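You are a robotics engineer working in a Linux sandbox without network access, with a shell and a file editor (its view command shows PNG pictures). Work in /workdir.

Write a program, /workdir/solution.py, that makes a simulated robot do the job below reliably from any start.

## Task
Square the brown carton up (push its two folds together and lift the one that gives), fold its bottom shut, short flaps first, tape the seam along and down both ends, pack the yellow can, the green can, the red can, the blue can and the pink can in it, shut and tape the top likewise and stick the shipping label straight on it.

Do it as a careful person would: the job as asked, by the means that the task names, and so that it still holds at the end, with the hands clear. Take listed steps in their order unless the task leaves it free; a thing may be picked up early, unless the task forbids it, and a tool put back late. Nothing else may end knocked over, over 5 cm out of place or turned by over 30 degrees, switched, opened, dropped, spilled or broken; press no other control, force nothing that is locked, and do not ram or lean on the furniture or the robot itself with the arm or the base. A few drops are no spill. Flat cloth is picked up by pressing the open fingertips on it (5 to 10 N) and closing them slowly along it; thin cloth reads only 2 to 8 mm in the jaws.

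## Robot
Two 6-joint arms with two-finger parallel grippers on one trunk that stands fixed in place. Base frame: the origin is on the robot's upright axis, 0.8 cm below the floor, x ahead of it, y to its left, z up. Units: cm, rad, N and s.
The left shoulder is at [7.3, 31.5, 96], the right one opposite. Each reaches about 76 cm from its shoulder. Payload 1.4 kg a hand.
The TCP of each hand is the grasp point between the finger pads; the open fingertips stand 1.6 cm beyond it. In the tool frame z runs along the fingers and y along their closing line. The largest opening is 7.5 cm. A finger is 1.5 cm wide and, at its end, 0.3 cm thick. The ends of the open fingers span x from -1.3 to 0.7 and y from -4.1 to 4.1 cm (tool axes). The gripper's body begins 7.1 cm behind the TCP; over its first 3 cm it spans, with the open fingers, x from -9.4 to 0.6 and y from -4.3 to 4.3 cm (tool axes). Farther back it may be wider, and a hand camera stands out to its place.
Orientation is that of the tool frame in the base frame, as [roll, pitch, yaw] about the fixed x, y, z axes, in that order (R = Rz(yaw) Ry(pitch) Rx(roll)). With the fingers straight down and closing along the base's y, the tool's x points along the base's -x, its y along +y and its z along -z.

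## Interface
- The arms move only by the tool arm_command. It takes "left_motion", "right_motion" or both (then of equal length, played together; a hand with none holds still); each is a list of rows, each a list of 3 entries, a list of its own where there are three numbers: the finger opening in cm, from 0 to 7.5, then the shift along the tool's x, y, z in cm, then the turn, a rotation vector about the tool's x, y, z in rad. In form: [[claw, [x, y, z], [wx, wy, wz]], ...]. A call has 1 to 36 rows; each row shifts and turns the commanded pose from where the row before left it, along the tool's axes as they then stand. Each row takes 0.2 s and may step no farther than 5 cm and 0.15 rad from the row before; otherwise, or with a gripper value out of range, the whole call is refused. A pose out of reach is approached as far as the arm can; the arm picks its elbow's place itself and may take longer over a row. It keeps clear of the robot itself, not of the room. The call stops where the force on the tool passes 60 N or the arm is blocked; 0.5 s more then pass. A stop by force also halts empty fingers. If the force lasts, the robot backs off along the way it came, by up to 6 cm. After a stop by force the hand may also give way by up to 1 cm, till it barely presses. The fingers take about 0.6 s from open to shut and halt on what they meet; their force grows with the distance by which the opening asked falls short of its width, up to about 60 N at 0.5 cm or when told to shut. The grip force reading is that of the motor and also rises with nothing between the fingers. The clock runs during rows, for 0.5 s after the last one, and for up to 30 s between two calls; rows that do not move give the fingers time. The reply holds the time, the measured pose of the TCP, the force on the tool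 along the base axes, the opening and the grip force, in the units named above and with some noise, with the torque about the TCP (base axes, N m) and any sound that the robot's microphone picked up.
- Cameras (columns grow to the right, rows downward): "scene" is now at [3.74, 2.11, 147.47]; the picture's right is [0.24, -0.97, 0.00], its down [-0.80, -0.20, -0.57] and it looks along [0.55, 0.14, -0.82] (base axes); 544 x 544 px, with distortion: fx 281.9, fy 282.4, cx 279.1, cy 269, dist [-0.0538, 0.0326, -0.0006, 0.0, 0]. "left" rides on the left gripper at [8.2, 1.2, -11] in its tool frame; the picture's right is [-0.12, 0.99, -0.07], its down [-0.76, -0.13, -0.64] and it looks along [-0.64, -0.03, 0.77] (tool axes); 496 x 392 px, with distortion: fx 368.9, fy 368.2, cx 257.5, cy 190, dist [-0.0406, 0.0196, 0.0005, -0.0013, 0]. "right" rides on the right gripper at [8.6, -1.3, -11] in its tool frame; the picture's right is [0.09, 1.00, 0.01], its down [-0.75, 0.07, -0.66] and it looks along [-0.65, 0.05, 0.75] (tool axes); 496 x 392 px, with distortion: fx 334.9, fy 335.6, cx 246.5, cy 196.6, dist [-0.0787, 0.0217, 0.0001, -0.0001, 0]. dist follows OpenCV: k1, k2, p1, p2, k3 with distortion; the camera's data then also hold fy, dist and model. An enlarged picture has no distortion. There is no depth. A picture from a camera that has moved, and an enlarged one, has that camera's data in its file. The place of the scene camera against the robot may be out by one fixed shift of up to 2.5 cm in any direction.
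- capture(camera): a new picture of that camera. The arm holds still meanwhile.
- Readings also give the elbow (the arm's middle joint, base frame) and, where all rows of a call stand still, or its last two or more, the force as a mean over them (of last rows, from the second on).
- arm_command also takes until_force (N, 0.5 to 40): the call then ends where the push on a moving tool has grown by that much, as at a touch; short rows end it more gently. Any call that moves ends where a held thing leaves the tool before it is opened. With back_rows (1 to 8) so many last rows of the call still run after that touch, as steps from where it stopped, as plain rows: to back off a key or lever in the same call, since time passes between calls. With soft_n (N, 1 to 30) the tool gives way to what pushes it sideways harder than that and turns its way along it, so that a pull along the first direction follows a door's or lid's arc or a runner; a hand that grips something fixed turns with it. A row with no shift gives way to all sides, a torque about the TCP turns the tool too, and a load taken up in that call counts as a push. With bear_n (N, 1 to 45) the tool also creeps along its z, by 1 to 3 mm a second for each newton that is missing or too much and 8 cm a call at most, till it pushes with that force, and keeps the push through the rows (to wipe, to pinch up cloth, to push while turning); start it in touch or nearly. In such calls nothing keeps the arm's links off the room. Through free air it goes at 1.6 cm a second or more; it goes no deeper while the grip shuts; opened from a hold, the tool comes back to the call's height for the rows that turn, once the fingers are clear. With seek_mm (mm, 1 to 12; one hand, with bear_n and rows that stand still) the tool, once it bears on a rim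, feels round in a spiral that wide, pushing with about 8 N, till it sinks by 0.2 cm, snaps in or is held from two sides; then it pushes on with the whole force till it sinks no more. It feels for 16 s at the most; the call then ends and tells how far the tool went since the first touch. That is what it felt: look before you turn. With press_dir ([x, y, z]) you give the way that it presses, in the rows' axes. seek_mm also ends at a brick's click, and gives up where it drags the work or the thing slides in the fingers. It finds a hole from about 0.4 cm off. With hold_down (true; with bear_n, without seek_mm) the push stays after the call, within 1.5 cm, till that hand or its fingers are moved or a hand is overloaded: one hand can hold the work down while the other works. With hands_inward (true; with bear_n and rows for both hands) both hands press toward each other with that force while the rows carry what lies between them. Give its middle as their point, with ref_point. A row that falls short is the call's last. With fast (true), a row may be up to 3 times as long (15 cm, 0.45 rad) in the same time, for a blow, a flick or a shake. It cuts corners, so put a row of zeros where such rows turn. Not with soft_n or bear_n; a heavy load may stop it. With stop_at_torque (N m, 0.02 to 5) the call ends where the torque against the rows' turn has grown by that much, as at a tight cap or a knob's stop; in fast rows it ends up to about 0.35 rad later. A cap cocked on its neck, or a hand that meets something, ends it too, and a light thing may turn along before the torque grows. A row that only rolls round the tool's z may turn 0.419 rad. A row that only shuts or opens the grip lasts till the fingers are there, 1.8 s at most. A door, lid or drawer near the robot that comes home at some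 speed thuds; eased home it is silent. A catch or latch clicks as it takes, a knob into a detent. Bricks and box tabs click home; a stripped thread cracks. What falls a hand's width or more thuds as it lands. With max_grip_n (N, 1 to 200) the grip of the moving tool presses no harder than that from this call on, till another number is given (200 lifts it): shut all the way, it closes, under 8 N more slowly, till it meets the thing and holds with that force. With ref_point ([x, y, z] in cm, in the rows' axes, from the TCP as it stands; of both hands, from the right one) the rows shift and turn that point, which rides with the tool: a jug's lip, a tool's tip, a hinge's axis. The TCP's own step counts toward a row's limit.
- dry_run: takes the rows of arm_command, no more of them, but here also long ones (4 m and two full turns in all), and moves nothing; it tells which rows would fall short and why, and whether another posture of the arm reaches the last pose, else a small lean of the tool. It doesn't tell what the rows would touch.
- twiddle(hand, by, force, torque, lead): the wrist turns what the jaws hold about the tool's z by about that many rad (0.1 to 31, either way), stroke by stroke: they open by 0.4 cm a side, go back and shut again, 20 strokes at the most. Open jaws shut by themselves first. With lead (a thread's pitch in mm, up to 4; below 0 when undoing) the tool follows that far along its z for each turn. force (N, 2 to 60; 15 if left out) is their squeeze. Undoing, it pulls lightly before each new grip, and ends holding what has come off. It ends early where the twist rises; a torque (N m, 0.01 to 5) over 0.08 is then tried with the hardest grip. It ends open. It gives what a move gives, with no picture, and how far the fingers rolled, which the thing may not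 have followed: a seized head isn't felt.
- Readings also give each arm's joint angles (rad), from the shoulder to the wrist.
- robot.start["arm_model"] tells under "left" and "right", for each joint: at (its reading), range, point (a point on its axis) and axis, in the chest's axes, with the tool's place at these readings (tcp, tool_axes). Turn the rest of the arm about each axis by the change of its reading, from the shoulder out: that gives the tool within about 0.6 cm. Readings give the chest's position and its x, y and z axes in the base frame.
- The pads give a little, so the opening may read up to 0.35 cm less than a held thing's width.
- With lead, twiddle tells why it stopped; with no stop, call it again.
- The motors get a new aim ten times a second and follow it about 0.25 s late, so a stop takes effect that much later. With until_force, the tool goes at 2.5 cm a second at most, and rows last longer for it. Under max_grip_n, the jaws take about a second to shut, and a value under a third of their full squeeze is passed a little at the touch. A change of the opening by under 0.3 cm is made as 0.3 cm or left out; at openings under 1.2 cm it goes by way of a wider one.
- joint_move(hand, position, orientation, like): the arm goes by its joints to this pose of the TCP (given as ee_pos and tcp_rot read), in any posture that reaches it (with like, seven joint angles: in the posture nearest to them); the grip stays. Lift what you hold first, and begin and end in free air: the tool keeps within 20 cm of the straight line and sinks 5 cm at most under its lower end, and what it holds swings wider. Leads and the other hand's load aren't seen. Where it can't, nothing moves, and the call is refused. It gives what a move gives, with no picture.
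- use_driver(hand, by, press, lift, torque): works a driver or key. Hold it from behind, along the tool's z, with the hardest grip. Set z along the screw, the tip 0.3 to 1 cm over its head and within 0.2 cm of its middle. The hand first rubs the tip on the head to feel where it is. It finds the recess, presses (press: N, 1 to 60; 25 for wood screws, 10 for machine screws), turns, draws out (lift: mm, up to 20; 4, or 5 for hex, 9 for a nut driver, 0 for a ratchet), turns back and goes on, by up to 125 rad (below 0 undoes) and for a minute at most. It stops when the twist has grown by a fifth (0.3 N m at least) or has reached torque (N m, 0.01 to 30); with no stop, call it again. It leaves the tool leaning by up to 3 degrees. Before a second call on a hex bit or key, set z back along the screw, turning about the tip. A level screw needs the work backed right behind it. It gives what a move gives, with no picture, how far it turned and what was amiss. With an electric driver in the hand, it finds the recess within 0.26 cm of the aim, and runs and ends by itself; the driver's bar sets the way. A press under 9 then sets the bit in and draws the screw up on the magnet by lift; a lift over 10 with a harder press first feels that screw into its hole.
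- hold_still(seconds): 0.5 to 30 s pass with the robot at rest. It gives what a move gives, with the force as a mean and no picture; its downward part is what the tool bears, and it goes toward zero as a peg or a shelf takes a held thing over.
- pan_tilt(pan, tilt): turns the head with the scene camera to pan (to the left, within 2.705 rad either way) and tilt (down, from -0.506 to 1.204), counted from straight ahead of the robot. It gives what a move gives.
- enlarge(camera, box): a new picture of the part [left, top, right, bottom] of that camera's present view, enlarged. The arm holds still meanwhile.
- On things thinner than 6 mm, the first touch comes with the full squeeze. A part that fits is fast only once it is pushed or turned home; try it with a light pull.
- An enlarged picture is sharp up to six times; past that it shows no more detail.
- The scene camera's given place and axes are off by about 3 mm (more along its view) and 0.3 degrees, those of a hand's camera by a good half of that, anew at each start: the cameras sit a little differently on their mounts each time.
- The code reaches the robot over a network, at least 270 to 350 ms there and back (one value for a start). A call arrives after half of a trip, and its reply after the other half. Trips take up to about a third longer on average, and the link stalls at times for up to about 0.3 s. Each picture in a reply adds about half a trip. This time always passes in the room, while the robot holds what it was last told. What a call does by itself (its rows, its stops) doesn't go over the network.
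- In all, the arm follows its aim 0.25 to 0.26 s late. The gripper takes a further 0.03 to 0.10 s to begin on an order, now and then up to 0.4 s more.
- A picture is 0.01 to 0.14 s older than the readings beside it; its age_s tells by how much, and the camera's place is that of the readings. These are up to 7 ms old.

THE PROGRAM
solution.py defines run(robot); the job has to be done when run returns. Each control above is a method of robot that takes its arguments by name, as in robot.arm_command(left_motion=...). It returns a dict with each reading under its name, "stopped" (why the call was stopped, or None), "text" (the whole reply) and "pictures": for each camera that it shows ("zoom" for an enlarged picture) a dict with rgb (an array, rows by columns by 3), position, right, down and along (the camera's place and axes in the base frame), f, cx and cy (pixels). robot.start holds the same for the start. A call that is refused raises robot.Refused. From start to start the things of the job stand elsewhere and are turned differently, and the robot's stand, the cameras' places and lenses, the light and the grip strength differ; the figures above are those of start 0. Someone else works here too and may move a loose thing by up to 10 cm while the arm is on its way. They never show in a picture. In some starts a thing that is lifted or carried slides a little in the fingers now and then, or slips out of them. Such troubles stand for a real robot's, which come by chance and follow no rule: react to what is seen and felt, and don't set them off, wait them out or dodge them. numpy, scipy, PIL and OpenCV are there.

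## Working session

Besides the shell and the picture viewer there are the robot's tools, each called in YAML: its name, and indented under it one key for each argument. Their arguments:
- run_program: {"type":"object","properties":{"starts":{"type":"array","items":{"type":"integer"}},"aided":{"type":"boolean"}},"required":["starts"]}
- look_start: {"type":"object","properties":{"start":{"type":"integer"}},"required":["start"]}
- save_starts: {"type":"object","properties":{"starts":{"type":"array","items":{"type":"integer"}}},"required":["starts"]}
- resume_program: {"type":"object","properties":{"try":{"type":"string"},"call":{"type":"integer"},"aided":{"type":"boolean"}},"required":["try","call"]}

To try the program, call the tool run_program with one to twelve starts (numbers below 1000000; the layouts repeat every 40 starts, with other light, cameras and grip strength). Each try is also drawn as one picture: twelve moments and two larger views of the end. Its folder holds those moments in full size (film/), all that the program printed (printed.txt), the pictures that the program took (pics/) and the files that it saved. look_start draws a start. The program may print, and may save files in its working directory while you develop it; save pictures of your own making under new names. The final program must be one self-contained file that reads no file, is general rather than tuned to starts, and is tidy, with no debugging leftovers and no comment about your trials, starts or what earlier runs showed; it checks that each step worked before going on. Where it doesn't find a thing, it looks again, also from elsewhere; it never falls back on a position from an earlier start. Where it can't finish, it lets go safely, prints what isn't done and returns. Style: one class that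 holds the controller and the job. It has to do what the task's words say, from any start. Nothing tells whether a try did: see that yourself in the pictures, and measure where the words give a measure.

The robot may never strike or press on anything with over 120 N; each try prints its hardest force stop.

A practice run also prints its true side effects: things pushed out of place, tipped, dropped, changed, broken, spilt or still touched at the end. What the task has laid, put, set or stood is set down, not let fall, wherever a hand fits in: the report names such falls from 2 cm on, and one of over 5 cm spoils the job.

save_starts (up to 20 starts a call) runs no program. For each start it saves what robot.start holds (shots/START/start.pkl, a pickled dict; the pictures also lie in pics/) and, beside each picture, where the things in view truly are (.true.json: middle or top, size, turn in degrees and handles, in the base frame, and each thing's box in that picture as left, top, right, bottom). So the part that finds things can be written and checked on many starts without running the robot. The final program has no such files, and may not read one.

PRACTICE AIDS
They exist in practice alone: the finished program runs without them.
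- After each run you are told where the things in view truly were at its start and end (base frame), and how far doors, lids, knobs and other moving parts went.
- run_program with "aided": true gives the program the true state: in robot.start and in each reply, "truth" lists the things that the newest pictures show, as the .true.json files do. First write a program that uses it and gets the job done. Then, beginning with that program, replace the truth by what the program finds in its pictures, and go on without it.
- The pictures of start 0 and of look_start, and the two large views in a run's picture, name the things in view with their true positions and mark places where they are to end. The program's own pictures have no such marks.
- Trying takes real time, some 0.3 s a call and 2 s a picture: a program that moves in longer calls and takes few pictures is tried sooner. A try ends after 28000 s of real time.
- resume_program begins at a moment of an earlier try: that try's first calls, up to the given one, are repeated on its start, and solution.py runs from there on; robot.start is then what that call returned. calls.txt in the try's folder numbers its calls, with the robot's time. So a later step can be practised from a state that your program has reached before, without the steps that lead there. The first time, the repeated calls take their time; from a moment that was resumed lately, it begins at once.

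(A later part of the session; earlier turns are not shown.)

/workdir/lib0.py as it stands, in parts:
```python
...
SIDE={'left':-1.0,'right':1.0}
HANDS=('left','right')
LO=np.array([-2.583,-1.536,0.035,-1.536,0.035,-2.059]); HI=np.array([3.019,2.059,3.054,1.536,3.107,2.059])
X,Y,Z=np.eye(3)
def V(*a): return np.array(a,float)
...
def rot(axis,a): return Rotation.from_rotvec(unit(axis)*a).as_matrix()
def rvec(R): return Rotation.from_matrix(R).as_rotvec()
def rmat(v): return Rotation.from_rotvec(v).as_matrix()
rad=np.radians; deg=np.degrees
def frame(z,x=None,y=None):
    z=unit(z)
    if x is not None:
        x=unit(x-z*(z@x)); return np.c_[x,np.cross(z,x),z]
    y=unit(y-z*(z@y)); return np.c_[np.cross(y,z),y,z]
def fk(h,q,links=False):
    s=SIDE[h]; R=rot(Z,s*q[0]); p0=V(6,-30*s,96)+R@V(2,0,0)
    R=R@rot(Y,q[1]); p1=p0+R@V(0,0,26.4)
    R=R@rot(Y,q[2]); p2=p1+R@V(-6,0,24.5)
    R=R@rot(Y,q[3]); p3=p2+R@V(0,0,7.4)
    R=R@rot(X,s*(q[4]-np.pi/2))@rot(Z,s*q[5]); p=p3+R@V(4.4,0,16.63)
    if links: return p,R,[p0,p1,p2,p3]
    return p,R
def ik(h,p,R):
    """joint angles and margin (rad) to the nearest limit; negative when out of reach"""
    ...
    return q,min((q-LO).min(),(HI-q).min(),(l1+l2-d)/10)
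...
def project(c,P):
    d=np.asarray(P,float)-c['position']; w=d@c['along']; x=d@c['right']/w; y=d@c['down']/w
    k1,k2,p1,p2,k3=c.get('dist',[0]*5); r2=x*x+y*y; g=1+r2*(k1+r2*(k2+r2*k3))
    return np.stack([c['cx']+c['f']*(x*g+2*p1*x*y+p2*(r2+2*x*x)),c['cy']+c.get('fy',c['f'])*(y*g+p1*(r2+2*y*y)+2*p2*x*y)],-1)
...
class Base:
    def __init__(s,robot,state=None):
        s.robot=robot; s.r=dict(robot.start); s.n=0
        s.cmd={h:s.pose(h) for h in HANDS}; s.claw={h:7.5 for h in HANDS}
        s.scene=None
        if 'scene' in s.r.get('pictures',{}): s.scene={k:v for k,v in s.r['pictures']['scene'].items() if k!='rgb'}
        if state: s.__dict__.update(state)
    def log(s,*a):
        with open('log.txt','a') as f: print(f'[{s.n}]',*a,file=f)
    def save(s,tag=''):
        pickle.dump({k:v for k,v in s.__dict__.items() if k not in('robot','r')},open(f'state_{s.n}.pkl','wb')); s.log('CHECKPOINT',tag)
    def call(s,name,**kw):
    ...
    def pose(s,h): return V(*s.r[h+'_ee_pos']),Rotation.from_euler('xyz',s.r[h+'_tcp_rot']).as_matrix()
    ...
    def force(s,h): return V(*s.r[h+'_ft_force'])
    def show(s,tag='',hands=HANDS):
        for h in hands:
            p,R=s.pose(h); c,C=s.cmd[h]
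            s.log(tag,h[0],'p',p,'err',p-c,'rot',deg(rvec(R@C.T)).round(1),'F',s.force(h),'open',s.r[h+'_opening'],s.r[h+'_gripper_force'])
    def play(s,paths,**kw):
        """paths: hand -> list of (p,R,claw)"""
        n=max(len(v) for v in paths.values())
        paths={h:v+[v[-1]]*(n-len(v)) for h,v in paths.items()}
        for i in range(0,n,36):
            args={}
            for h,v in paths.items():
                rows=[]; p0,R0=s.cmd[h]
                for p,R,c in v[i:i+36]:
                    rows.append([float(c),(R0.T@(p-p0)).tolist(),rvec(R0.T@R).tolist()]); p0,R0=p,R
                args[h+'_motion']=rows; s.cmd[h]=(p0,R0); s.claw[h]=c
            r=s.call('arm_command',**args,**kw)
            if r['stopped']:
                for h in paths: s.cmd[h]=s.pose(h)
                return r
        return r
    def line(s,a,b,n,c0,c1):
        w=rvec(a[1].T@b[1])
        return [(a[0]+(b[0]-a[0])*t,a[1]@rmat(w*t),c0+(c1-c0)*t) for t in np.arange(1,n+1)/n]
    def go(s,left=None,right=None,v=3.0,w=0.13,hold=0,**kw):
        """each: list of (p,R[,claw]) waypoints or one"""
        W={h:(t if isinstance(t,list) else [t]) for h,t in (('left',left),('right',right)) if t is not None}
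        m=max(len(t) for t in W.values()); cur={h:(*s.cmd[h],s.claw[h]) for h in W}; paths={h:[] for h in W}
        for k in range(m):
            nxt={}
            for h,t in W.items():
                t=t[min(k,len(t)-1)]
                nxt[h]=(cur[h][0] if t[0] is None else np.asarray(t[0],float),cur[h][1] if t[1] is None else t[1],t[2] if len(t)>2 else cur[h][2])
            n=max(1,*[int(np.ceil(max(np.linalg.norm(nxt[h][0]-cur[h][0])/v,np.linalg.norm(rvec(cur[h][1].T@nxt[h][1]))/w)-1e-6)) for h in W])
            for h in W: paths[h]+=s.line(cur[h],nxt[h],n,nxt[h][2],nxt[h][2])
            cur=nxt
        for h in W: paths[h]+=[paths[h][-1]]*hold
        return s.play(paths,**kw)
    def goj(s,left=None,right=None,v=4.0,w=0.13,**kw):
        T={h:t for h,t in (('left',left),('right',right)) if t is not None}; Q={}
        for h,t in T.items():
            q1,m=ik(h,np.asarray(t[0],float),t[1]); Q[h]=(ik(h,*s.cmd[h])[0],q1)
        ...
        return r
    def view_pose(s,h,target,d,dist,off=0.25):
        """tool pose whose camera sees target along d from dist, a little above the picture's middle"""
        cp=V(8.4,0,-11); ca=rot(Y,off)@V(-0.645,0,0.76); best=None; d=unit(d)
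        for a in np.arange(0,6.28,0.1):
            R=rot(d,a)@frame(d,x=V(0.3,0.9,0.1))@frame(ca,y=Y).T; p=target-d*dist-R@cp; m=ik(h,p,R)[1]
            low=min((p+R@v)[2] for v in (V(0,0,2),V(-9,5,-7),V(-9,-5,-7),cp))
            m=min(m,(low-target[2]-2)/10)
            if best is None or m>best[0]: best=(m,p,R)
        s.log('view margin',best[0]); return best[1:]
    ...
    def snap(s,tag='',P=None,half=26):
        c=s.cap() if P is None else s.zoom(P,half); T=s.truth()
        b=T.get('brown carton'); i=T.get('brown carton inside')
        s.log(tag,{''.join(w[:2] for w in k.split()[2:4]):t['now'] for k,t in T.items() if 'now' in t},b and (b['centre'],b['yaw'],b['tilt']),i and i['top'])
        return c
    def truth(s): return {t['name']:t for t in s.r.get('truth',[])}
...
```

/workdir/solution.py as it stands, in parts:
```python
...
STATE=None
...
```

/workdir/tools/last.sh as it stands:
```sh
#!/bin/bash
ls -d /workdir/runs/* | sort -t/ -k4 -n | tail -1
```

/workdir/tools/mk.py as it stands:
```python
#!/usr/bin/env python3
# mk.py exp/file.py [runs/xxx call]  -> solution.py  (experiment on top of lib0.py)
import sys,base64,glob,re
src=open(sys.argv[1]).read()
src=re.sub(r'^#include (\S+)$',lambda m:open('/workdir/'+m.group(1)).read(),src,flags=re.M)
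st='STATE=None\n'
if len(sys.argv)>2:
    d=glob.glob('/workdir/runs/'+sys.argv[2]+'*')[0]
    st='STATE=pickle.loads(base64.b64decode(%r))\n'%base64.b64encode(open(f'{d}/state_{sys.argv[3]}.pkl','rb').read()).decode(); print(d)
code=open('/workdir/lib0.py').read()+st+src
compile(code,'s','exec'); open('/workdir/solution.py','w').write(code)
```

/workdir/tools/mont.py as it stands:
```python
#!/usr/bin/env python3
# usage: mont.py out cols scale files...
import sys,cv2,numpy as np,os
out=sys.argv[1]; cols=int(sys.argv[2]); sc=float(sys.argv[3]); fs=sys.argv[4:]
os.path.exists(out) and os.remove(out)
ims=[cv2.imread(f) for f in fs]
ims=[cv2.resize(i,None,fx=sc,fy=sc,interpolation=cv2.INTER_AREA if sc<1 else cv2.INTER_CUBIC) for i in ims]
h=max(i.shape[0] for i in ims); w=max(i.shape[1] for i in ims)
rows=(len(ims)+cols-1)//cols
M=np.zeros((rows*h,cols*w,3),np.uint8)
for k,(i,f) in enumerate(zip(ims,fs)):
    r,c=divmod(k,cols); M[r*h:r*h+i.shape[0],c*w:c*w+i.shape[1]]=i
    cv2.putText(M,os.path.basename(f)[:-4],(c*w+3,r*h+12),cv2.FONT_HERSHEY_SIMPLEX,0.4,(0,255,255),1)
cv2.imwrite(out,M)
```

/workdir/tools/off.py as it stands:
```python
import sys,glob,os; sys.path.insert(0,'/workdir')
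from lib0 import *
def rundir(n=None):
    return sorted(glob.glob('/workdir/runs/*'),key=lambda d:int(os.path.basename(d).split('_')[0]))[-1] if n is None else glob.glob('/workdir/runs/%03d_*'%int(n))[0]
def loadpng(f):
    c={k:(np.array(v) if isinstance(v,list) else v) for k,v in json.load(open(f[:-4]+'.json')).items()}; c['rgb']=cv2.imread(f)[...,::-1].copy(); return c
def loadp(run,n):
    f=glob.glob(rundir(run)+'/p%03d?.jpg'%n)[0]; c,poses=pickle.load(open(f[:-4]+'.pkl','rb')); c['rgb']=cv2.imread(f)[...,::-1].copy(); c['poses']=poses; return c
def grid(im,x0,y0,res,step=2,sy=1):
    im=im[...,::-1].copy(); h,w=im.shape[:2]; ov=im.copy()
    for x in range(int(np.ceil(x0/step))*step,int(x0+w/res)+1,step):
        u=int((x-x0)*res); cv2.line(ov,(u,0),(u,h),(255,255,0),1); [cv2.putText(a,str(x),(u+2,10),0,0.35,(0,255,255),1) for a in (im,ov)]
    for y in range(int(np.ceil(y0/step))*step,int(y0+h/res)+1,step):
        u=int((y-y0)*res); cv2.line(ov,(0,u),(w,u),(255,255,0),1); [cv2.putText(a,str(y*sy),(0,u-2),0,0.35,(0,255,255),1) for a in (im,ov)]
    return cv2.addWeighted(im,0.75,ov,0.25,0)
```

```bash
cd /workdir; d=$(tools/last.sh); cat $d/log.txt; python3 - <<'E'
s=open('lib0.py').read()
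s=s.replace("def project(","""def jac(h,q,point=None):
    s=SIDE[h]; p,R,L=fk(h,q,True); point=p if point is None else point; A=rot(Z,s*q[0]); y=A@Y
    ax=[s*Z,y,y,y,s*(A@rot(Y,q[1]+q[2]+q[3])@X),s*R[:,2]]; o=[V(6,-30*s,96),L[0],L[1],L[2],L[3],L[3]]
    return np.array([np.r_[np.cross(a,point-b)/100,a] for a,b in zip(ax,o)]).T
def project(""")
open('lib0.py','w').write(s)
E
cat > /tmp/f.py <<'E'
import sys; sys.path.insert(0,'/workdir/tools')
from off import *
D=pickle.load(open(rundir()+'/D.pkl','rb'))
np.set_printoptions(precision=1)
for h in HANDS:
    d=[x for x in D if x[1]==h]
    for k in range(3):
        e=d[k*9:k*9+9]
        E=np.array([(b[2]-b[3])*1000 for a,b in zip(e,e[1:])]); S=np.array([np.where(abs(b[2]-a[3])>0.03,np.sign(b[2]-a[3]),0) for a,b in zip(e,e[1:])])
        print(h,k,' | '.join('%5.1f~%.1f %5.1f~%.1f'%(E[S[:,j]>0,j].mean(),E[S[:,j]>0,j].std(),E[S[:,j]<0,j].mean(),E[S[:,j]<0,j].std()) for j in range(6)))
d=[x for x in D if x[1]=='right']
T=np.array([-jac('right',x[3]).T@np.r_[x[4],x[5]] for x in d]); E=np.array([x[2]-x[3] for x in d])
for j in range(6): a=np.polyfit(E[:,j],T[:,j],1); print(j,'%.1f %.2f res %.3f range %.3f'%(*a,np.std(np.polyval(a,E[:,j])-T[:,j]),np.ptp(E[:,j])))
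E
python3 /tmp/f.py 2>/dev/null
```

```text
left 0   3.9~1.2  -2.8~2.8 |  10.8~2.6 -14.4~3.8 |   6.5~3.4 -10.2~1.7 |   9.8~3.4  -6.2~2.5 |   7.5~0.8  -7.8~2.8 |   8.0~3.1  -6.6~4.3
left 1   4.7~1.1  -6.0~1.6 |  14.9~3.1 -22.5~3.2 |  18.7~6.8 -10.2~5.9 |   7.1~5.5 -16.1~6.8 |   6.4~5.1  -9.6~3.0 |   5.7~2.3  -9.2~2.0
left 2   2.9~1.5  -5.7~1.0 |   7.8~0.2 -13.3~1.0 |   5.3~2.1  -8.4~1.1 |  11.5~7.0 -12.2~2.6 |   9.3~3.7  -9.5~0.7 |   7.0~4.8  -7.7~1.9
right 0   5.2~1.5  -4.6~1.1 |  13.7~3.3 -13.4~1.8 |  11.3~2.0 -12.8~5.8 |   7.7~4.3  -8.0~4.1 |   7.5~1.5  -5.0~2.1 |  10.0~1.5  -7.2~1.6
right 1   5.1~0.3  -3.6~0.0 |  21.1~2.8 -21.1~0.6 |   6.5~7.9  -7.5~5.8 |   5.8~9.0  -2.7~6.7 |   6.6~1.9  -6.9~1.5 |   6.0~3.3  -5.1~1.4
right 2   5.8~2.1   1.6~0.0 |  13.6~0.9  -8.1~2.9 |   9.4~0.5 -13.3~1.1 |   8.5~3.1 -17.7~4.4 |   6.5~2.6  -1.2~3.2 |  10.5~2.7  -8.9~2.5
0 32.2 0.09 res 0.425 range 0.015
1 63.3 0.07 res 0.915 range 0.128
2 93.6 0.13 res 0.887 range 0.054
3 11.4 -0.08 res 0.849 range 0.271
4 9.2 0.02 res 0.298 range 0.156
5 9.5 -0.02 res 0.104 range 0.034cat: /workdir/runs/009_start18/log.txt: No such file or directory
```

```bash
cd /workdir; python3 - <<'E'
s=open('lib0.py').read()
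a=s.index("    def show("); b=s.index("    def view_pose")
s=s[:a]+'''    def show(s,tag='',hands=HANDS):
        for h in hands:
            p,R=s.pose(h); c,C=s.aim[h][:2]
            s.log(tag,h[0],'p',p.round(1),'err',p-c,'rot',deg(rvec(R@C.T)).round(1),'F',s.force(h).round(0),'op',s.r[h+'_opening'],round(s.r[h+'_gripper_force']))
    def lead_pose(s,h,p,R,F):
        q,m=ik(h,p,R)
        if m<0: s.log('UNREACHABLE',h,p,q,m)
        q=np.clip(q,LO,HI); w=p-R@V(4.4,0,16.63)
        lag=V(4.5,0.39*np.hypot(w[0]-6,w[1]+30*SIDE[h]),10,8,7,7)/1000
        s.lead[h]=np.clip(s.lead[h]+2*(q-s.q[h]),-lag,lag); s.q[h]=q
        wt,com=s.load[h]; J=jac(h,q)
        wrench=np.r_[F+wt*Z,(np.cross(R@s.point[h],F)+np.cross(R@com,wt*Z))/100]
        return fk(h,np.clip(q+s.lead[h]+J.T@wrench/KP,np.maximum(LO+0.02,V(-9,-9,0.3,-9,-9,-9)),HI-0.02))
    def play(s,paths,**kw):
        """paths: hand -> list of (p,R,claw,F)"""
        n=max(len(v) for v in paths.values())
        paths={h:v+[v[-1]]*(n-len(v)) for h,v in paths.items()}; rows={h:[] for h in paths}
        for i in range(n):
            nxt={h:s.lead_pose(h,v[i][0],v[i][1],v[i][3]) for h,v in paths.items()}
            k=int(max(max(np.linalg.norm(p-s.cmd[h][0])/4.9,np.linalg.norm(rvec(s.cmd[h][1].T@R))/0.148) for h,(p,R) in nxt.items()))+1
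            for h,(p,R) in nxt.items():
                p0,R0=s.cmd[h]; w=rvec(R0.T@R)/k
                for j in range(k): rows[h].append([float(paths[h][i][2]),((R0@rmat(w*j)).T@(p-p0)/k).tolist(),w.tolist()])
                s.cmd[h]=(p,R); s.aim[h]=paths[h][i]
        n=len(rows[h]); parts=-(-n//36); size=-(-n//parts)
        for i in range(0,n,size):
            r=s.call('arm_command',**{h+'_motion':v[i:i+size] for h,v in rows.items()},**kw)
            if r['stopped']:
                for h in paths: s.sync(h)
                return r
        return r
    def sync(s,h,pose=None):
        p,R=pose or s.pose(h); s.cmd[h]=(p,R); s.aim[h]=(p,R,s.aim[h][2],0*Z); s.q[h]=ik(h,p,R)[0]; s.lead[h]=np.zeros(6)
    def fill(s,cur,t):
        t=tuple(t)+(None,)*(4-len(t))
        return (cur[0] if t[0] is None else np.asarray(t[0],float),cur[1] if t[1] is None else t[1],cur[2] if t[2] is None else t[2],0*Z if t[3] is None else t[3])
    def go(s,left=None,right=None,v=3.0,w=0.12,hold=0,**kw):
        """each: list of (p,R[,claw[,F]]) waypoints or one"""
        W={h:(t if isinstance(t,list) else [t]) for h,t in (('left',left),('right',right)) if t is not None}
        m=max(len(t) for t in W.values()); cur={h:s.aim[h] for h in W}; paths={h:[] for h in W}
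        for k in range(m):
            nxt={h:s.fill(cur[h],t[min(k,len(t)-1)]) for h,t in W.items()}
            n=max(1,*[int(np.ceil(max(np.linalg.norm(nxt[h][0]-cur[h][0])/v,np.linalg.norm(rvec(cur[h][1].T@nxt[h][1]))/w,np.linalg.norm(nxt[h][3]-cur[h][3])/3)-1e-6)) for h in W])
            for h in W:
                a,b=cur[h],nxt[h]; o=rvec(a[1].T@b[1])
                paths[h]+=[(a[0]+(b[0]-a[0])*t,a[1]@rmat(o*t),b[2],a[3]+(b[3]-a[3])*t) for t in np.arange(1,n+1)/n]
            cur=nxt
        for h in W: paths[h]+=[paths[h][-1]]*hold
        return s.play(paths,**kw)
    def goj(s,left=None,right=None,v=4.0,w=0.12,**kw):
        T={h:s.fill(s.aim[h],t) for h,t in (('left',left),('right',right)) if t is not None}
        Q={h:(s.q[h],ik(h,t[0],t[1])[0]) for h,t in T.items()}; n=2
        while True:
            paths={h:[fk(h,a+(b-a)*t) for t in np.arange(n+1)/n] for h,(a,b) in Q.items()}
            if all(np.linalg.norm(b[0]-a[0])<v and np.linalg.norm(rvec(a[1].T@b[1]))<w for P in paths.values() for a,b in zip(P,P[1:])): break
            n+=2
        return s.play({h:[(p,R,T[h][2],0*Z) for p,R in P[1:]] for h,P in paths.items()},**kw)
    def jm(s,h,p,R):
        r=s.call('joint_move',hand=h,position=[float(a) for a in p],orientation=Rotation.from_matrix(R).as_euler('xyz').tolist())
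        s.sync(h,None if r['stopped'] else (np.asarray(p,float),R))
        return r
'''+s[b:]
s=s.replace("s.cmd={h:s.pose(h) for h in HANDS}; s.claw={h:7.5 for h in HANDS}","s.cmd={}; s.q={}; s.lead={}; s.aim={h:(0,0,7.5) for h in HANDS}; s.load={h:(0,0*Z) for h in HANDS}; s.point={h:1.6*Z for h in HANDS}\n        if not state:\n            for h in HANDS: s.sync(h)")
s=s.replace("if k not in('robot','r')},open","if k not in('robot','r')}|{'r':{k:v for k,v in s.r.items() if k!='pictures'}},open")
s=s.replace("X,Y,Z=np.eye(3)","X,Y,Z=np.eye(3); KP=np.array([80,80,80,10,10,10.])")
s=s.replace("if 'now' in t}","if abs(t.get('now',0))>0.9}")
open('lib0.py','w').write(s)
E
cat > exp/e04.py <<'E'
def run(robot):
    s=Base(robot,STATE); T=s.truth()
    b=T['brown carton']; ex=rot(Z,rad(b['yaw']))@X; ey=np.cross(Z,ex); C=V(*b['centre'][:2],b['foot_top_z'][0]); s.C,s.ex,s.ey=C,ex,ey
    a=rad(45); zr=-ex*np.cos(a)-Z*np.sin(a); zl=ex*np.cos(a)-Z*np.sin(a)
    Rr=frame(zr,x=-ey); Rl=frame(zl,x=-ey)
    dl=dr=0
    r=lambda x,z,f=0:(C+x*ex+(z+dr)*Z-1.6*zr,Rr,0,-f*ex); l=lambda x,z,f=0,d=0:(C+x*ex+(z+dl)*Z-1.6*zl,Rl,0,f*ex-d*Z)
    s.goj(left=l(-13,12),right=r(28,12)); s.show('free'); s.go(left=l(-12.5,-0.3),right=r(27.5,-0.3),v=1.5); s.show('down'); M=C+6*ex+6*Z
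    dl=s.pose('left')[0][2]-l(0,0)[0][2]; dr=s.pose('right')[0][2]-r(0,0)[0][2]; s.dl,s.dr=dl,dr
    s.go(left=[l(-12.5,0.1),l(-10.6,0.1)],right=[r(27.5,0.5),r(25.7,0.5)],v=0.5); s.show('push'); s.save()
    s.snap('l',C-10.5*ex,4); s.snap('r',C+25.5*ex,4)
    for f in (4,8,12,16,20,25):
        s.go(left=l(-10.6,0,f,3),right=r(25.7,0.5,f),v=0.5); s.show('push%d'%f); s.snap('push',M)
        if s.truth()['brown carton left wall']['now']>5: break
    s.snap('l',C-10.5*ex,4); s.snap('r',C+25.5*ex,4)
    s.save()
E
tools/mk.py exp/e04.py
```

```text
(no output)
```

run_program:
  starts: [18]
  aided: true

```text
start 18: the program ran to its end; ended at 21 s after 19 calls; force stops 0; side effects: order box is still touched; order box right is still touched; order box back is still touched; picture: runs/010_start18/film.png
truly, at the start (base frame, cm): brown carton middle [42.5, 0.7, 73.6], turned -96.0 degrees; yellow can middle [58.5, 15.8, 77.7], turned 12.0 degrees; brown carton inside top [37.6, 1.2, 81.3], turned -96.0 degrees; green can middle [29.7, 30.5, 77.7], turned 168.0 degrees; red can middle [50.8, 28.5, 77.7], turned -164.0 degrees; blue can middle [43.2, 36.8, 77.7], turned 90.0 degrees; pink can middle [58.2, 24.2, 77.7], turned -165.0 degrees; shipping label middle [49.8, -45.8, 80.9], turned -96.0 degrees; red tape gun middle [33.6, -42.0, 76.3], turned -100.0 degrees; label feeder middle [52.3, -46.0, 77.2], turned -96.0 degrees; brown carton right bottom flap middle [31.7, -16.3, 73.9], turned to -0.0 degrees (shut 90.0, open 0.0); brown carton right wall middle [40.7, -17.2, 73.9], turned to 2.0 degrees (shut 90.0, open 0.0); brown carton back bottom flap middle [31.6, -13.2, 74.5], turned to 0.0 degrees (shut 90.0, open 0.0);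 brown carton back wall middle [41.0, -14.2, 74.5], turned to 178.0 degrees (shut 90.0, open 0.0); brown carton right top flap middle [49.6, -18.1, 73.9], turned to -0.0 degrees (shut 90.0, open 0.0); brown carton back top flap middle [50.3, -15.2, 74.5], turned to 0.0 degrees (shut 90.0, open 0.0)
truly, at the end (base frame, cm): brown carton middle [42.7, 1.1, 73.6], turned -97.0 degrees; yellow can middle [58.5, 15.8, 77.7], turned 12.0 degrees; brown carton inside top [37.7, 1.8, 81.3], turned -97.0 degrees; green can middle [29.7, 30.5, 77.7], turned 168.0 degrees; red can middle [50.8, 28.5, 77.7], turned -164.0 degrees; blue can middle [43.2, 36.8, 77.7], turned 90.0 degrees; pink can middle [58.2, 24.2, 77.7], turned -165.0 degrees; shipping label middle [49.8, -45.8, 80.9], turned -96.0 degrees; brown carton left wall middle [43.1, 4.1, 74.3], turned to 2.2 degrees (shut 90.0, open 0.0); brown carton right wall middle [40.3, -16.8, 73.9], turned to 2.2 degrees (shut 90.0, open 0.0); brown carton back wall middle [40.7, -13.7, 74.6], turned to 177.8 degrees (shut 90.0, open 0.0); brown carton left bottom flap middle [34.1, 5.3, 74.3], turned to 0.0 degrees (shut 90.0, open 0.0); brown carton left top flap middle [52.0, 2.9, 74.3], turned to 0.0 degrees (shut 90.0, open 0.0); brown carton right bottom flap middle [31.4, -15.6, 73.9], turned to -0.0 degrees (shut 90.0, open 0.0); brown carton back top flap middle [50.0, -15.0, 74.6], turned to 0.0 degrees (shut 90.0, open 0.0); brown carton front bottom flap middle [33.4, 2.3, 73.6], turned to 0.0 degrees (shut 90.0, open 0.0)
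truly, parts that move: brown carton right bottom flap turns from 90 (shut) to 0 (open) degrees: -0 at the start, -0 to -0 on the way, -0 at the end; brown carton right wall turns from 90 (shut) to 0 (open) degrees: 2 at the start, 2 to 2.2 on the way, 2.2 at the end; brown carton back bottom flap turns from 90 (shut) to 0 (open) degrees: 0 at the start, 0 to 0 on the way, 0 at the end; brown carton back wall turns from 90 (shut) to 0 (open) degrees: 178 at the start, 177.8 to 178 on the way, 177.8 at the end; brown carton right top flap turns from 90 (shut) to 0 (open) degrees: -0 at the start, -0 to -0 on the way, 0 at the end; brown carton back top flap turns from 90 (shut) to 0 (open) degrees: 0 at the start, 0 to 0 on the way, 0 at the end; brown carton left wall turns from 90 (shut) to 0 (open) degrees: 2 at the start, 2 to 2.2 on the way, 2.2 at the end; brown carton left top flap turns from 90 (shut) to 0 (open) degrees: 0 at the start, 0 to 0 on the way, 0 at the end
```

```bash
cd /workdir; d=$(tools/last.sh); cat $d/log.txt; tools/mont.py /tmp/a.png 5 0.55 $(ls $d/p*z.jpg | head -2) $(ls $d/p*z.jpg | tail -3)
```

```text
[1] free l p [44.1 14.7 86.3] err [ 0.09 -0.03 -0.19] rot [ 0.4 -0.2  0.1] F [-7.  1.  2.] op 0.0 38
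[1] free r p [ 39.4 -28.2  86.5] err [-0.09  0.11 -0.07] rot [-0.2  0.4  0.2] F [-5.  2.  1.] op 0.0 38
[2] down l p [43.7 14.4 75.3] err [-0.22  0.14  1.11] rot [-0.1  1.   0.5] F [-7.  3.  8.] op 0.0 39
[2] down r p [ 39.  -27.8  74.6] err [-0.47 -0.01  0.39] rot [ 0.4  1.1 -0.2] F [-7.  1.  6.] op 0.0 38
[3] push l p [43.9 12.7 75.6] err [0.17 0.31 0.12] rot [-0.  -0.2  0.3] F [ 7.  1. -2.] op 0.0 38
[3] push r p [ 39.4 -25.9  75. ] err [-0.28  0.09 -0.12] rot [-0.2  0.4  0. ] F [ 5. -4. -3.] op 0.0 39
[3] CHECKPOINT 
[4] l {'riwa': 2.0, 'lewa': 2.0, 'bawa': 178.0} ([42.5, 0.8, 73.6], -96.0, 0) [37.6, 1.3, 81.3]
[5] r {'riwa': 2.0, 'lewa': 2.0, 'bawa': 178.0} ([42.5, 0.8, 73.6], -96.0, 0) [37.6, 1.3, 81.3]
[6] push4 l p [43.9 12.5 75.5] err [0.13 0.15 0.16] rot [-0.1 -0.1  0.4] F [4. 6. 3.] op 0.0 39
[6] push4 r p [ 39.5 -25.4  75.3] err [-0.24  0.56  0.17] rot [0.9 0.4 0.1] F [ 2. -4. -3.] op 0.0 39
[7] push {'lewa': 2.0, 'riwa': 2.0, 'bawa': 178.0} ([42.8, 1.1, 73.6], -97.0, 0) [37.9, 1.7, 81.3]
[8] push8 l p [43.8 12.4 75.6] err [0.08 0.07 0.23] rot [-0.2 -0.1  0.4] F [ 5. 10.  3.] op 0.0 38
[8] push8 r p [ 39.4 -25.3  75.3] err [-0.25  0.7   0.22] rot [1.3 0.4 0. ] F [ 1. -7. -1.] op 0.0 38
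[9] push {'lewa': 2.0, 'riwa': 2.0, 'bawa': 178.0} ([42.8, 1.1, 73.6], -97.0, 0) [37.9, 1.8, 81.3]
[10] push12 l p [43.7 12.3 75.6] err [-0.01 -0.07  0.22] rot [-0.4  0.   0.3] F [ 0. 12.  2.] op 0.0 38
[10] push12 r p [ 39.4 -25.2  75.4] err [-0.29  0.79  0.31] rot [1.4 0.4 0.2] F [  3. -14.  -4.] op 0.0 38
[11] push {'lewa': 2.0, 'riwa': 2.0, 'bawa': 178.0} ([42.8, 1.1, 73.6], -97.0, 0) [37.8, 1.7, 81.3]
[12] push16 l p [43.8 12.2 75.6] err [ 0.03 -0.22  0.3 ] rot [-0.5  0.2  0.4] F [ 4. 16.  2.] op 0.0 38
[12] push16 r p [ 39.4 -25.1  75.5] err [-0.31  0.89  0.35] rot [1.7 0.5 0.2] F [  4. -18.  -4.] op 0.0 38
[13] push {'lewa': 2.0, 'riwa': 2.0, 'bawa': 178.0} ([42.8, 1.1, 73.6], -97.0, 0) [37.8, 1.7, 81.3]
[14] push20 l p [43.7 12.  75.6] err [-0.07 -0.35  0.31] rot [-0.7  0.2  0.4] F [ 4. 21.  3.] op 0.0 38
[14] push20 r p [ 39.4 -25.   75.5] err [-0.32  0.96  0.36] rot [1.7 0.5 0.2] F [ -0. -19.  -0.] op 0.0 38
[15] push {'lewa': 2.0, 'riwa': 2.0, 'bawa': 178.0} ([42.7, 1.1, 73.6], -97.0, 0) [37.8, 1.7, 81.3]
[16] push25 l p [43.5 11.9 75.7] err [-0.21 -0.48  0.37] rot [-0.9  0.3  0. ] F [ 1. 24.  1.] op 0.0 38
[16] push25 r p [ 39.3 -24.8  75.5] err [-0.43  1.16  0.42] rot [2.1 0.9 0.1] F [  0. -24.  -1.] op 0.0 38
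[17] push {'lewa': 2.2, 'riwa': 2.2, 'bawa': 177.8} ([42.7, 1.1, 73.6], -97.0, 0) [37.7, 1.8, 81.3]
[18] l {'lewa': 2.2, 'riwa': 2.2, 'bawa': 177.8} ([42.7, 1.1, 73.6], -97.0, 0) [37.7, 1.8, 81.3]
[19] r {'lewa': 2.2, 'riwa': 2.2, 'bawa': 177.8} ([42.7, 1.1, 73.6], -97.0, 0) [37.7, 1.8, 81.3]
[19] CHECKPOINT 
```

View /tmp/a.png

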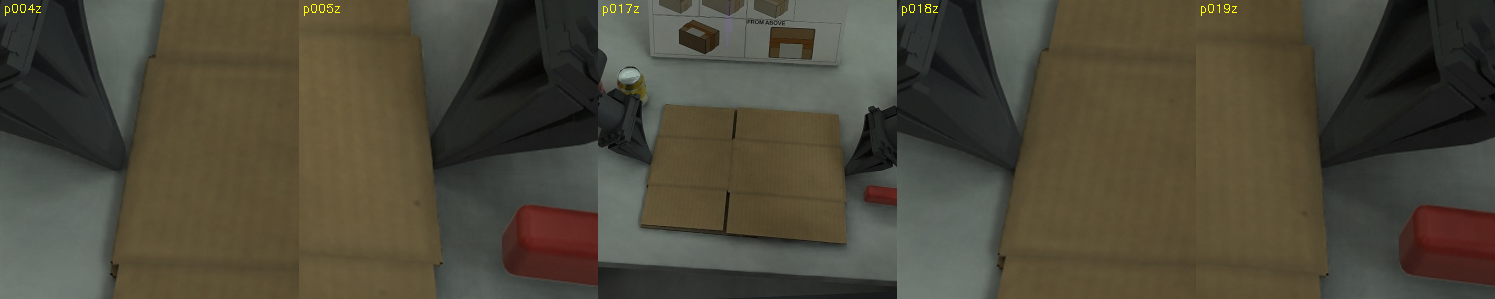

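```bash
cd /workdir; cat > exp/e06.py <<'E'
def run(robot):
    s=Base(robot,STATE); C,ex,ey,dl,dr=s.C,s.ex,s.ey,s.dl,s.dr; M=C+6*ex+6*Z
    a=rad(45); zr=-ex*np.cos(a)-Z*np.sin(a); zl=ex*np.cos(a)-Z*np.sin(a)
    Rr=frame(zr,x=-ey); Rl=frame(zl,x=-ey)
    r=lambda x,z,f=0:(C+x*ex+(z+dr)*Z-1.6*zr,Rr,0,-f*ex); l=lambda x,z,f=0,d=0:(C+x*ex+(z+dl)*Z-1.6*zl,Rl,0,f*ex-d*Z)
    arc=lambda R,t,f=0:r(10.2+R*np.cos(rad(t)),R*np.sin(rad(t)),f)
    for t,f in ((4,22),(7,14),(12,8),(20,6)):
        s.go(left=l(-10.6,0,f,3),right=arc(15,t,f),v=0.5); s.show('lift',['right']); s.snap('lift%d'%t,M)
    s.save()
    for top in (60,90,120,140):
        s.go(right=[arc(15,t,5) for t in range(30,top+1,10)],v=1.2); s.show('a%d'%top,['right']); s.snap('held',M)
        s.go(right=[arc(15,t,4) for t in range(top,19,-10)],v=1.2); s.snap('free',M)
    s.call('hold_still',seconds=10); s.snap('10 s later',M)
E
tools/mk.py exp/e06.py 010 19
```

```text
/workdir/runs/010_start18
```

resume_program:
  try: "010_start18"
  call: 19
  aided: true

```text
start 18: the program ran to its end; ended at 93 s after 27 calls; force stops 0; side effects: order box back is still touched; picture: runs/011_start18/film.png
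truly, at the start (base frame, cm): brown carton middle [42.5, 0.7, 73.6], turned -96.0 degrees; yellow can middle [58.5, 15.8, 77.7], turned 12.0 degrees; brown carton inside top [37.6, 1.2, 81.3], turned -96.0 degrees; green can middle [29.7, 30.5, 77.7], turned 168.0 degrees; red can middle [50.8, 28.5, 77.7], turned -164.0 degrees; blue can middle [43.2, 36.8, 77.7], turned 90.0 degrees; pink can middle [58.2, 24.2, 77.7], turned -165.0 degrees; shipping label middle [49.8, -45.8, 80.9], turned -96.0 degrees; red tape gun middle [33.6, -42.0, 76.3], turned -100.0 degrees; label feeder middle [52.3, -46.0, 77.2], turned -96.0 degrees; brown carton right bottom flap middle [31.7, -16.3, 73.9], turned to -0.0 degrees (shut 90.0, open 0.0); brown carton right wall middle [40.7, -17.2, 73.9], turned to 2.0 degrees (shut 90.0, open 0.0); brown carton back bottom flap middle [31.6, -13.2, 74.5], turned to 0.0 degrees (shut 90.0, open 0.0); brown carton back wall middle [41.0, -14.2, 74.5], turned to 178.0 degrees (shut 90.0, open 0.0); brown carton right top flap middle [49.6, -18.1, 73.9], turned to -0.0 degrees (shut 90.0, open 0.0); brown carton back top flap middle [50.3, -15.2, 74.5], turned to 0.0 degrees (shut 90.0, open 0.0)
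truly, at the end (base frame, cm): brown carton middle [38.7, -0.4, 78.1], turned -97.0 degrees; yellow can middle [58.5, 15.8, 77.7], turned 12.0 degrees; brown carton inside top [33.4, -3.1, 85.0], turned -97.0 degrees; green can middle [29.7, 30.5, 77.7], turned 168.0 degrees; red can middle [50.8, 28.5, 77.7], turned -164.0 degrees; blue can middle [43.2, 36.8, 77.7], turned 90.0 degrees; shipping label middle [49.8, -45.8, 80.9], turned -96.0 degrees; brown carton right wall middle [36.7, -17.2, 75.4], turned to 39.0 degrees (shut 90.0, open 0.0); brown carton back wall middle [36.9, -15.0, 82.0], turned to 141.0 degrees (shut 90.0, open 0.0); brown carton right top flap middle [45.6, -18.3, 75.4], turned to 0.0 degrees (shut 90.0, open 0.0); brown carton back top flap middle [46.2, -16.2, 82.1], turned to -1.2 degrees (shut 90.0, open 0.0); brown carton front top flap middle [48.0, -1.6, 78.1], turned to 0.1 degrees (shut 90.0, open 0.0); brown carton left wall middle [39.0, 1.7, 84.7], turned to 39.0 degrees (shut 90.0, open 0.0); brown carton right bottom flap middle [27.7, -16.1, 75.4], turned to -0.0 degrees (shut 90.0, open 0.0); brown carton left top flap middle [47.9, 0.6, 84.6], turned to 1.3 degrees (shut 90.0, open 0.0); brown carton back bottom flap middle [27.6, -13.9, 82.0], turned to 0.0 degrees (shut 90.0, open 0.0)
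truly, parts that move: brown carton right bottom flap turns from 90 (shut) to 0 (open) degrees: -0 at the start, -0 to -0 on the way, -0 at the end; brown carton right wall turns from 90 (shut) to 0 (open) degrees: 2 at the start, 2 to 134 on the way, 39 at the end; brown carton back bottom flap turns from 90 (shut) to 0 (open) degrees: 0 at the start, 0 to 0 on the way, 0 at the end; brown carton back wall turns from 90 (shut) to 0 (open) degrees: 178 at the start, 46 to 178 on the way, 141 at the end; brown carton right top flap turns from 90 (shut) to 0 (open) degrees: -0 at the start, -0 to -0 on the way, 0 at the end; brown carton back top flap turns from 90 (shut) to 0 (open) degrees: 0 at the start, -2.7 to 0 on the way, -1.2 at the end; brown carton left wall turns from 90 (shut) to 0 (open) degrees: 2 at the start, 2 to 134 on the way, 39 at the end; brown carton left top flap turns from 90 (shut) to 0 (open) degrees: 0 at the start, 0 to 6.1 on the way, 1.3 at the end
```

```bash
cd /workdir; d=$(tools/last.sh); cat $d/log.txt; head -3 $d/calls.txt; tools/mont.py /tmp/a.png 5 0.5 $(ls $d/p*z.jpg | tail -10)
```

```text
[20] lift r p [ 39.5 -24.9  76. ] err [-0.29  0.56  0.28] rot [1.7 0.3 0.1] F [  3. -26.  -4.] op 0.0 38
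[21] lift4 {'lewa': 4.0, 'riwa': 4.0, 'bawa': 176.0} ([42.8, 1.1, 73.6], -97.0, 0) [37.9, 1.7, 81.3]
[22] lift r p [ 39.3 -25.   76.5] err [-0.49  0.38  0.01] rot [ 1.6  0.8 -0. ] F [ -4. -13.  -2.] op 0.0 38
[23] lift7 {'lewa': 5.9, 'riwa': 5.9, 'bawa': 174.1} ([42.8, 1.1, 73.6], -98.0, 0) [37.8, 1.8, 81.3]
[24] lift r p [ 39.4 -25.1  77.8] err [-0.37  0.09  0.06] rot [ 1.2  0.6 -0.1] F [  5. -13.  -5.] op 0.0 38
[25] lift12 {'lewa': 6.4, 'riwa': 6.4, 'bawa': 173.6} ([42.8, 1.1, 74.0], -97.0, 2) [37.9, 2.0, 81.6]
[26] lift r p [ 39.7 -24.9  79.7] err [-0.15 -0.27 -0.01] rot [ 0.  -0.2 -0.2] F [ 3. -9. -2.] op 0.0 39
[27] lift20 {'lewa': 6.4, 'riwa': 6.4, 'bawa': 173.6} ([42.9, 1.1, 74.5], -97.0, 5) [38.0, 2.4, 82.2]
[27] CHECKPOINT 
[28] a60 r p [ 40.7 -17.7  88. ] err [0.13 0.35 0.43] rot [ 0.4 -0.3 -0.1] F [-0. -5. -1.] op 0.0 39
[29] held {'lewa': 60.1, 'riwa': 60.1, 'bawa': 119.9} ([42.2, 1.4, 73.7], -95.0, 0) [37.2, 1.8, 81.3]
[31] free {'lewa': 21.6, 'riwa': 21.5, 'bawa': 158.5} ([42.3, 1.4, 73.6], -97.0, 0) [37.3, 2.0, 81.3]
[32] a90 r p [41.3 -9.4 90.7] err [-0.03  1.2   1.06] rot [ 2.8 -0.6  1. ] F [-6. -3. -0.] op 0.0 39
[33] held {'lewa': 92.8, 'riwa': 92.8, 'bawa': 87.2} ([41.2, 1.4, 73.8], -97.0, 1) [36.2, 2.1, 81.4]
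[35] free {'lewa': 23.6, 'riwa': 23.6, 'bawa': 156.4} ([41.2, 1.6, 73.6], -97.0, 0) [36.2, 2.2, 81.3]
[36] a120 r p [41.1 -2.8 87.7] err [-1.01  0.27  0.11] rot [0.5 2.5 0.8] F [-9. -7.  1.] op 0.0 39
[37] held {'lewa': 134.0, 'riwa': 134.0, 'leto': 6.1, 'bawa': 46.0, 'bato': -2.7} ([39.6, -0.9, 74.6], -100.0, 5) [34.5, -0.7, 82.2]
[39] free {'riwa': 38.9, 'bawa': 141.1, 'bato': -1.2, 'lewa': 38.9, 'leto': 1.4} ([39.2, -0.2, 77.9], -97.0, 24) [33.9, -2.7, 84.9]
[40] a140 r p [42.7  2.6 85.7] err [0.17 1.74 1.47] rot [ 3.7 -1.7  1.5] F [-5. -3.  1.] op 0.0 38
[41] held {'lewa': 48.0, 'leto': 1.3, 'bawa': 132.0, 'bato': -1.2} ([39.3, 0.3, 74.2], -98.0, 3) [34.3, 0.5, 81.9]
[44] free {'riwa': 39.0, 'bawa': 141.0, 'bato': -1.2, 'lewa': 39.0, 'leto': 1.3} ([38.7, -0.4, 78.1], -97.0, 25) [33.4, -3.1, 85.0]
[46] 10 s later {'riwa': 39.0, 'bawa': 141.0, 'bato': -1.2, 'lewa': 39.0, 'leto': 1.3} ([38.7, -0.4, 78.1], -97.0, 25) [33.4, -3.1, 85.0]
1 3.5 s arm_command
2 6.2 s arm_command
3 8.4 s arm_command
```

View /tmp/a.png

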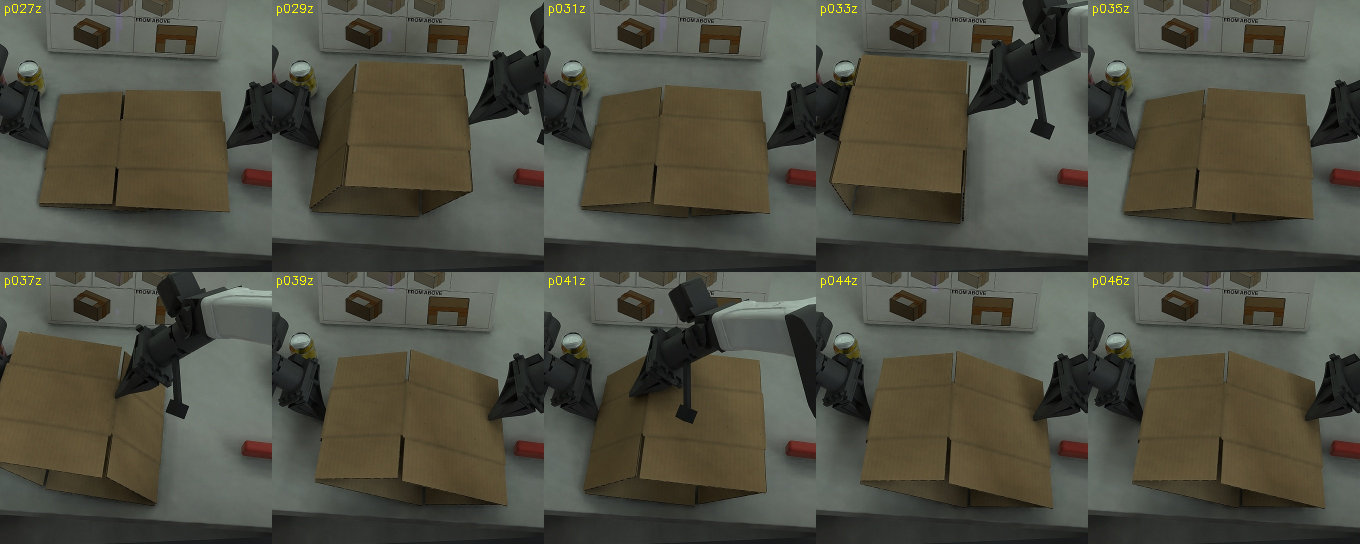

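```bash
cd /workdir; python3 - <<'E'
s=open('exp/e06.py').read()
s=s[:s.index("    for t,f in")]+'''    now=20
    for top in (80,95,110,125):
        s.go(right=[arc(15 if t<50 and top==80 else 12.5,t,4) for t in np.linspace(now,top,8)],v=1.2); s.show('a%d'%top,['right']); s.snap('held',M)
        s.go(right=[arc(12.5,t,0) for t in np.linspace(top,30,8)],v=2); s.snap('free',M); now=30
        s.call('hold_still',seconds=3); s.snap('later',M); s.save()
'''
open('exp/e07.py','w').write(s)
E
tools/mk.py exp/e07.py 011 27
```

```text
/workdir/runs/011_start18
```

resume_program:
  try: "011_start18"
  call: 27
  aided: true

```text
start 18: the program ran to its end; ended at 85 s after 24 calls; force stops 0; side effects: order box left is still touched; picture: runs/012_start18/film.png
truly, at the start (base frame, cm): brown carton middle [42.5, 0.7, 73.6], turned -96.0 degrees; yellow can middle [58.5, 15.8, 77.7], turned 12.0 degrees; brown carton inside top [37.6, 1.2, 81.3], turned -96.0 degrees; green can middle [29.7, 30.5, 77.7], turned 168.0 degrees; red can middle [50.8, 28.5, 77.7], turned -164.0 degrees; blue can middle [43.2, 36.8, 77.7], turned 90.0 degrees; pink can middle [58.2, 24.2, 77.7], turned -165.0 degrees; shipping label middle [49.8, -45.8, 80.9], turned -96.0 degrees; red tape gun middle [33.6, -42.0, 76.3], turned -100.0 degrees; label feeder middle [52.3, -46.0, 77.2], turned -96.0 degrees; brown carton right bottom flap middle [31.7, -16.3, 73.9], turned to -0.0 degrees (shut 90.0, open 0.0); brown carton right wall middle [40.7, -17.2, 73.9], turned to 2.0 degrees (shut 90.0, open 0.0); brown carton back bottom flap middle [31.6, -13.2, 74.5], turned to 0.0 degrees (shut 90.0, open 0.0); brown carton back wall middle [41.0, -14.2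, 74.5], turned to 178.0 degrees (shut 90.0, open 0.0); brown carton right top flap middle [49.6, -18.1, 73.9], turned to -0.0 degrees (shut 90.0, open 0.0); brown carton back top flap middle [50.3, -15.2, 74.5], turned to 0.0 degrees (shut 90.0, open 0.0)
truly, at the end (base frame, cm): brown carton middle [42.2, -0.6, 73.6], turned -97.0 degrees; yellow can middle [58.5, 15.8, 77.7], turned 12.0 degrees; brown carton inside top [37.3, 0.1, 81.3], turned -97.0 degrees; green can middle [29.7, 30.5, 77.7], turned 168.0 degrees; red can middle [50.8, 28.5, 77.7], turned -164.0 degrees; blue can middle [43.2, 36.8, 77.7], turned 90.0 degrees; pink can middle [58.2, 24.2, 77.7], turned -165.0 degrees; shipping label middle [49.8, -45.8, 80.9], turned -96.0 degrees; brown carton right wall middle [40.1, -16.5, 78.8], turned to 43.6 degrees (shut 90.0, open 0.0); brown carton left wall middle [42.9, 4.6, 79.1], turned to 43.6 degrees (shut 90.0, open 0.0); brown carton right top flap middle [49.0, -17.6, 78.8], turned to 0.2 degrees (shut 90.0, open 0.0); brown carton back wall middle [40.8, -11.3, 84.3], turned to 136.4 degrees (shut 90.0, open 0.0); brown carton right bottom flap middle [31.2, -15.3, 78.8], turned to -0.0 degrees (shut 90.0, open 0.0); brown carton left bottom flap middle [34.0, 5.8, 79.1], turned to 0.0 degrees (shut 90.0, open 0.0); brown carton left top flap middle [51.8, 3.4, 79.1], turned to 0.3 degrees (shut 90.0, open 0.0); brown carton back top flap middle [50.1, -12.5, 84.3], turned to 0.0 degrees (shut 90.0, open 0.0)
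truly, parts that move: brown carton right bottom flap turns from 90 (shut) to 0 (open) degrees: -0 at the start, -0 to -0 on the way, -0 at the end; brown carton right wall turns from 90 (shut) to 0 (open) degrees: 2 at the start, 2 to 99.7 on the way, 43.6 at the end; brown carton back bottom flap turns from 90 (shut) to 0 (open) degrees: 0 at the start, 0 to 0 on the way, 0 at the end; brown carton back wall turns from 90 (shut) to 0 (open) degrees: 178 at the start, 80.3 to 178 on the way, 136.4 at the end; brown carton right top flap turns from 90 (shut) to 0 (open) degrees: -0 at the start, -0 to 0.2 on the way, 0.2 at the end; brown carton back top flap turns from 90 (shut) to 0 (open) degrees: 0 at the start, 0 to 0 on the way, 0 at the end; brown carton left wall turns from 90 (shut) to 0 (open) degrees: 2.2 at the start, 2.2 to 99.8 on the way, 43.6 at the end; brown carton left bottom flap turns from 90 (shut) to 0 (open) degrees: 0 at the start, 0 to 0 on the way, 0 at the end
```

```bash
cd /workdir; d=$(tools/last.sh); cat $d/log.txt
```

```text
[28] a80 r p [ 41.6 -11.4  90. ] err [0.56 1.33 3.06] rot [ 5.4 -2.   0.8] F [-2. -4.  6.] op 0.0 38
[29] held {'lewa': 85.4, 'riwa': 85.4, 'bawa': 94.6} ([43.1, 1.7, 73.7], -96.0, 1) [38.1, 2.2, 81.4]
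[31] free {'lewa': 25.7, 'riwa': 25.7, 'bawa': 154.3} ([43.1, 1.8, 73.7], -96.0, 0) [38.2, 2.3, 81.4]
[33] later {'lewa': 25.7, 'riwa': 25.7, 'bawa': 154.3} ([43.1, 1.8, 73.7], -96.0, 0) [38.2, 2.3, 81.4]
[33] CHECKPOINT 
[34] a95 r p [42.  -7.7 90. ] err [0.62 1.75 2.91] rot [ 5.8 -2.9  1.3] F [-7. -2.  5.] op 0.0 38
[35] held {'lewa': 99.8, 'riwa': 99.7, 'bawa': 80.3} ([43.1, 1.7, 73.8], -96.0, 1) [38.1, 2.1, 81.5]
[37] free {'riwa': 43.7, 'lewa': 43.7, 'bawa': 136.3} ([42.8, 1.8, 73.6], -98.0, 0) [37.9, 2.5, 81.3]
[39] later {'riwa': 43.7, 'lewa': 43.7, 'bawa': 136.3} ([42.8, 1.8, 73.6], -98.0, 0) [37.9, 2.4, 81.3]
[39] CHECKPOINT 
[40] a110 r p [42.  -6.  87.3] err [0.25 0.36 0.96] rot [ 2.  -0.5  0.4] F [-7. -7.  3.] op 0.0 38
[41] held {'riwa': 54.4, 'lewa': 54.4, 'bawa': 125.6} ([43.3, 3.4, 79.9], -96.0, 35) [39.0, 8.4, 86.3]
[43] free {'riwa': 43.7, 'lewa': 43.7, 'bawa': 136.3} ([42.3, -0.6, 73.7], -97.0, 0) [37.4, -0.1, 81.3]
[45] later {'riwa': 43.7, 'lewa': 43.7, 'bawa': 136.3} ([42.3, -0.6, 73.7], -97.0, 0) [37.4, -0.1, 81.3]
[45] CHECKPOINT 
[46] a125 r p [47.  -4.1 90.9] err [ 4.89 -0.66  6.06] rot [  6.6 -10.4  -2.9] F [ -2. -14.  13.] op 0.0 38
[47] held {'riwa': 36.1, 'lewa': 36.1, 'bawa': 143.9} ([45.5, 3.3, 81.8], -75.0, 50) [39.7, 8.1, 87.0]
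[49] free {'riwa': 43.6, 'lewa': 43.6, 'bawa': 136.4} ([42.2, -0.6, 73.6], -97.0, 0) [37.3, 0.1, 81.3]
[51] later {'riwa': 43.6, 'lewa': 43.6, 'bawa': 136.4} ([42.2, -0.6, 73.6], -97.0, 0) [37.3, 0.1, 81.3]
[51] CHECKPOINT 
```

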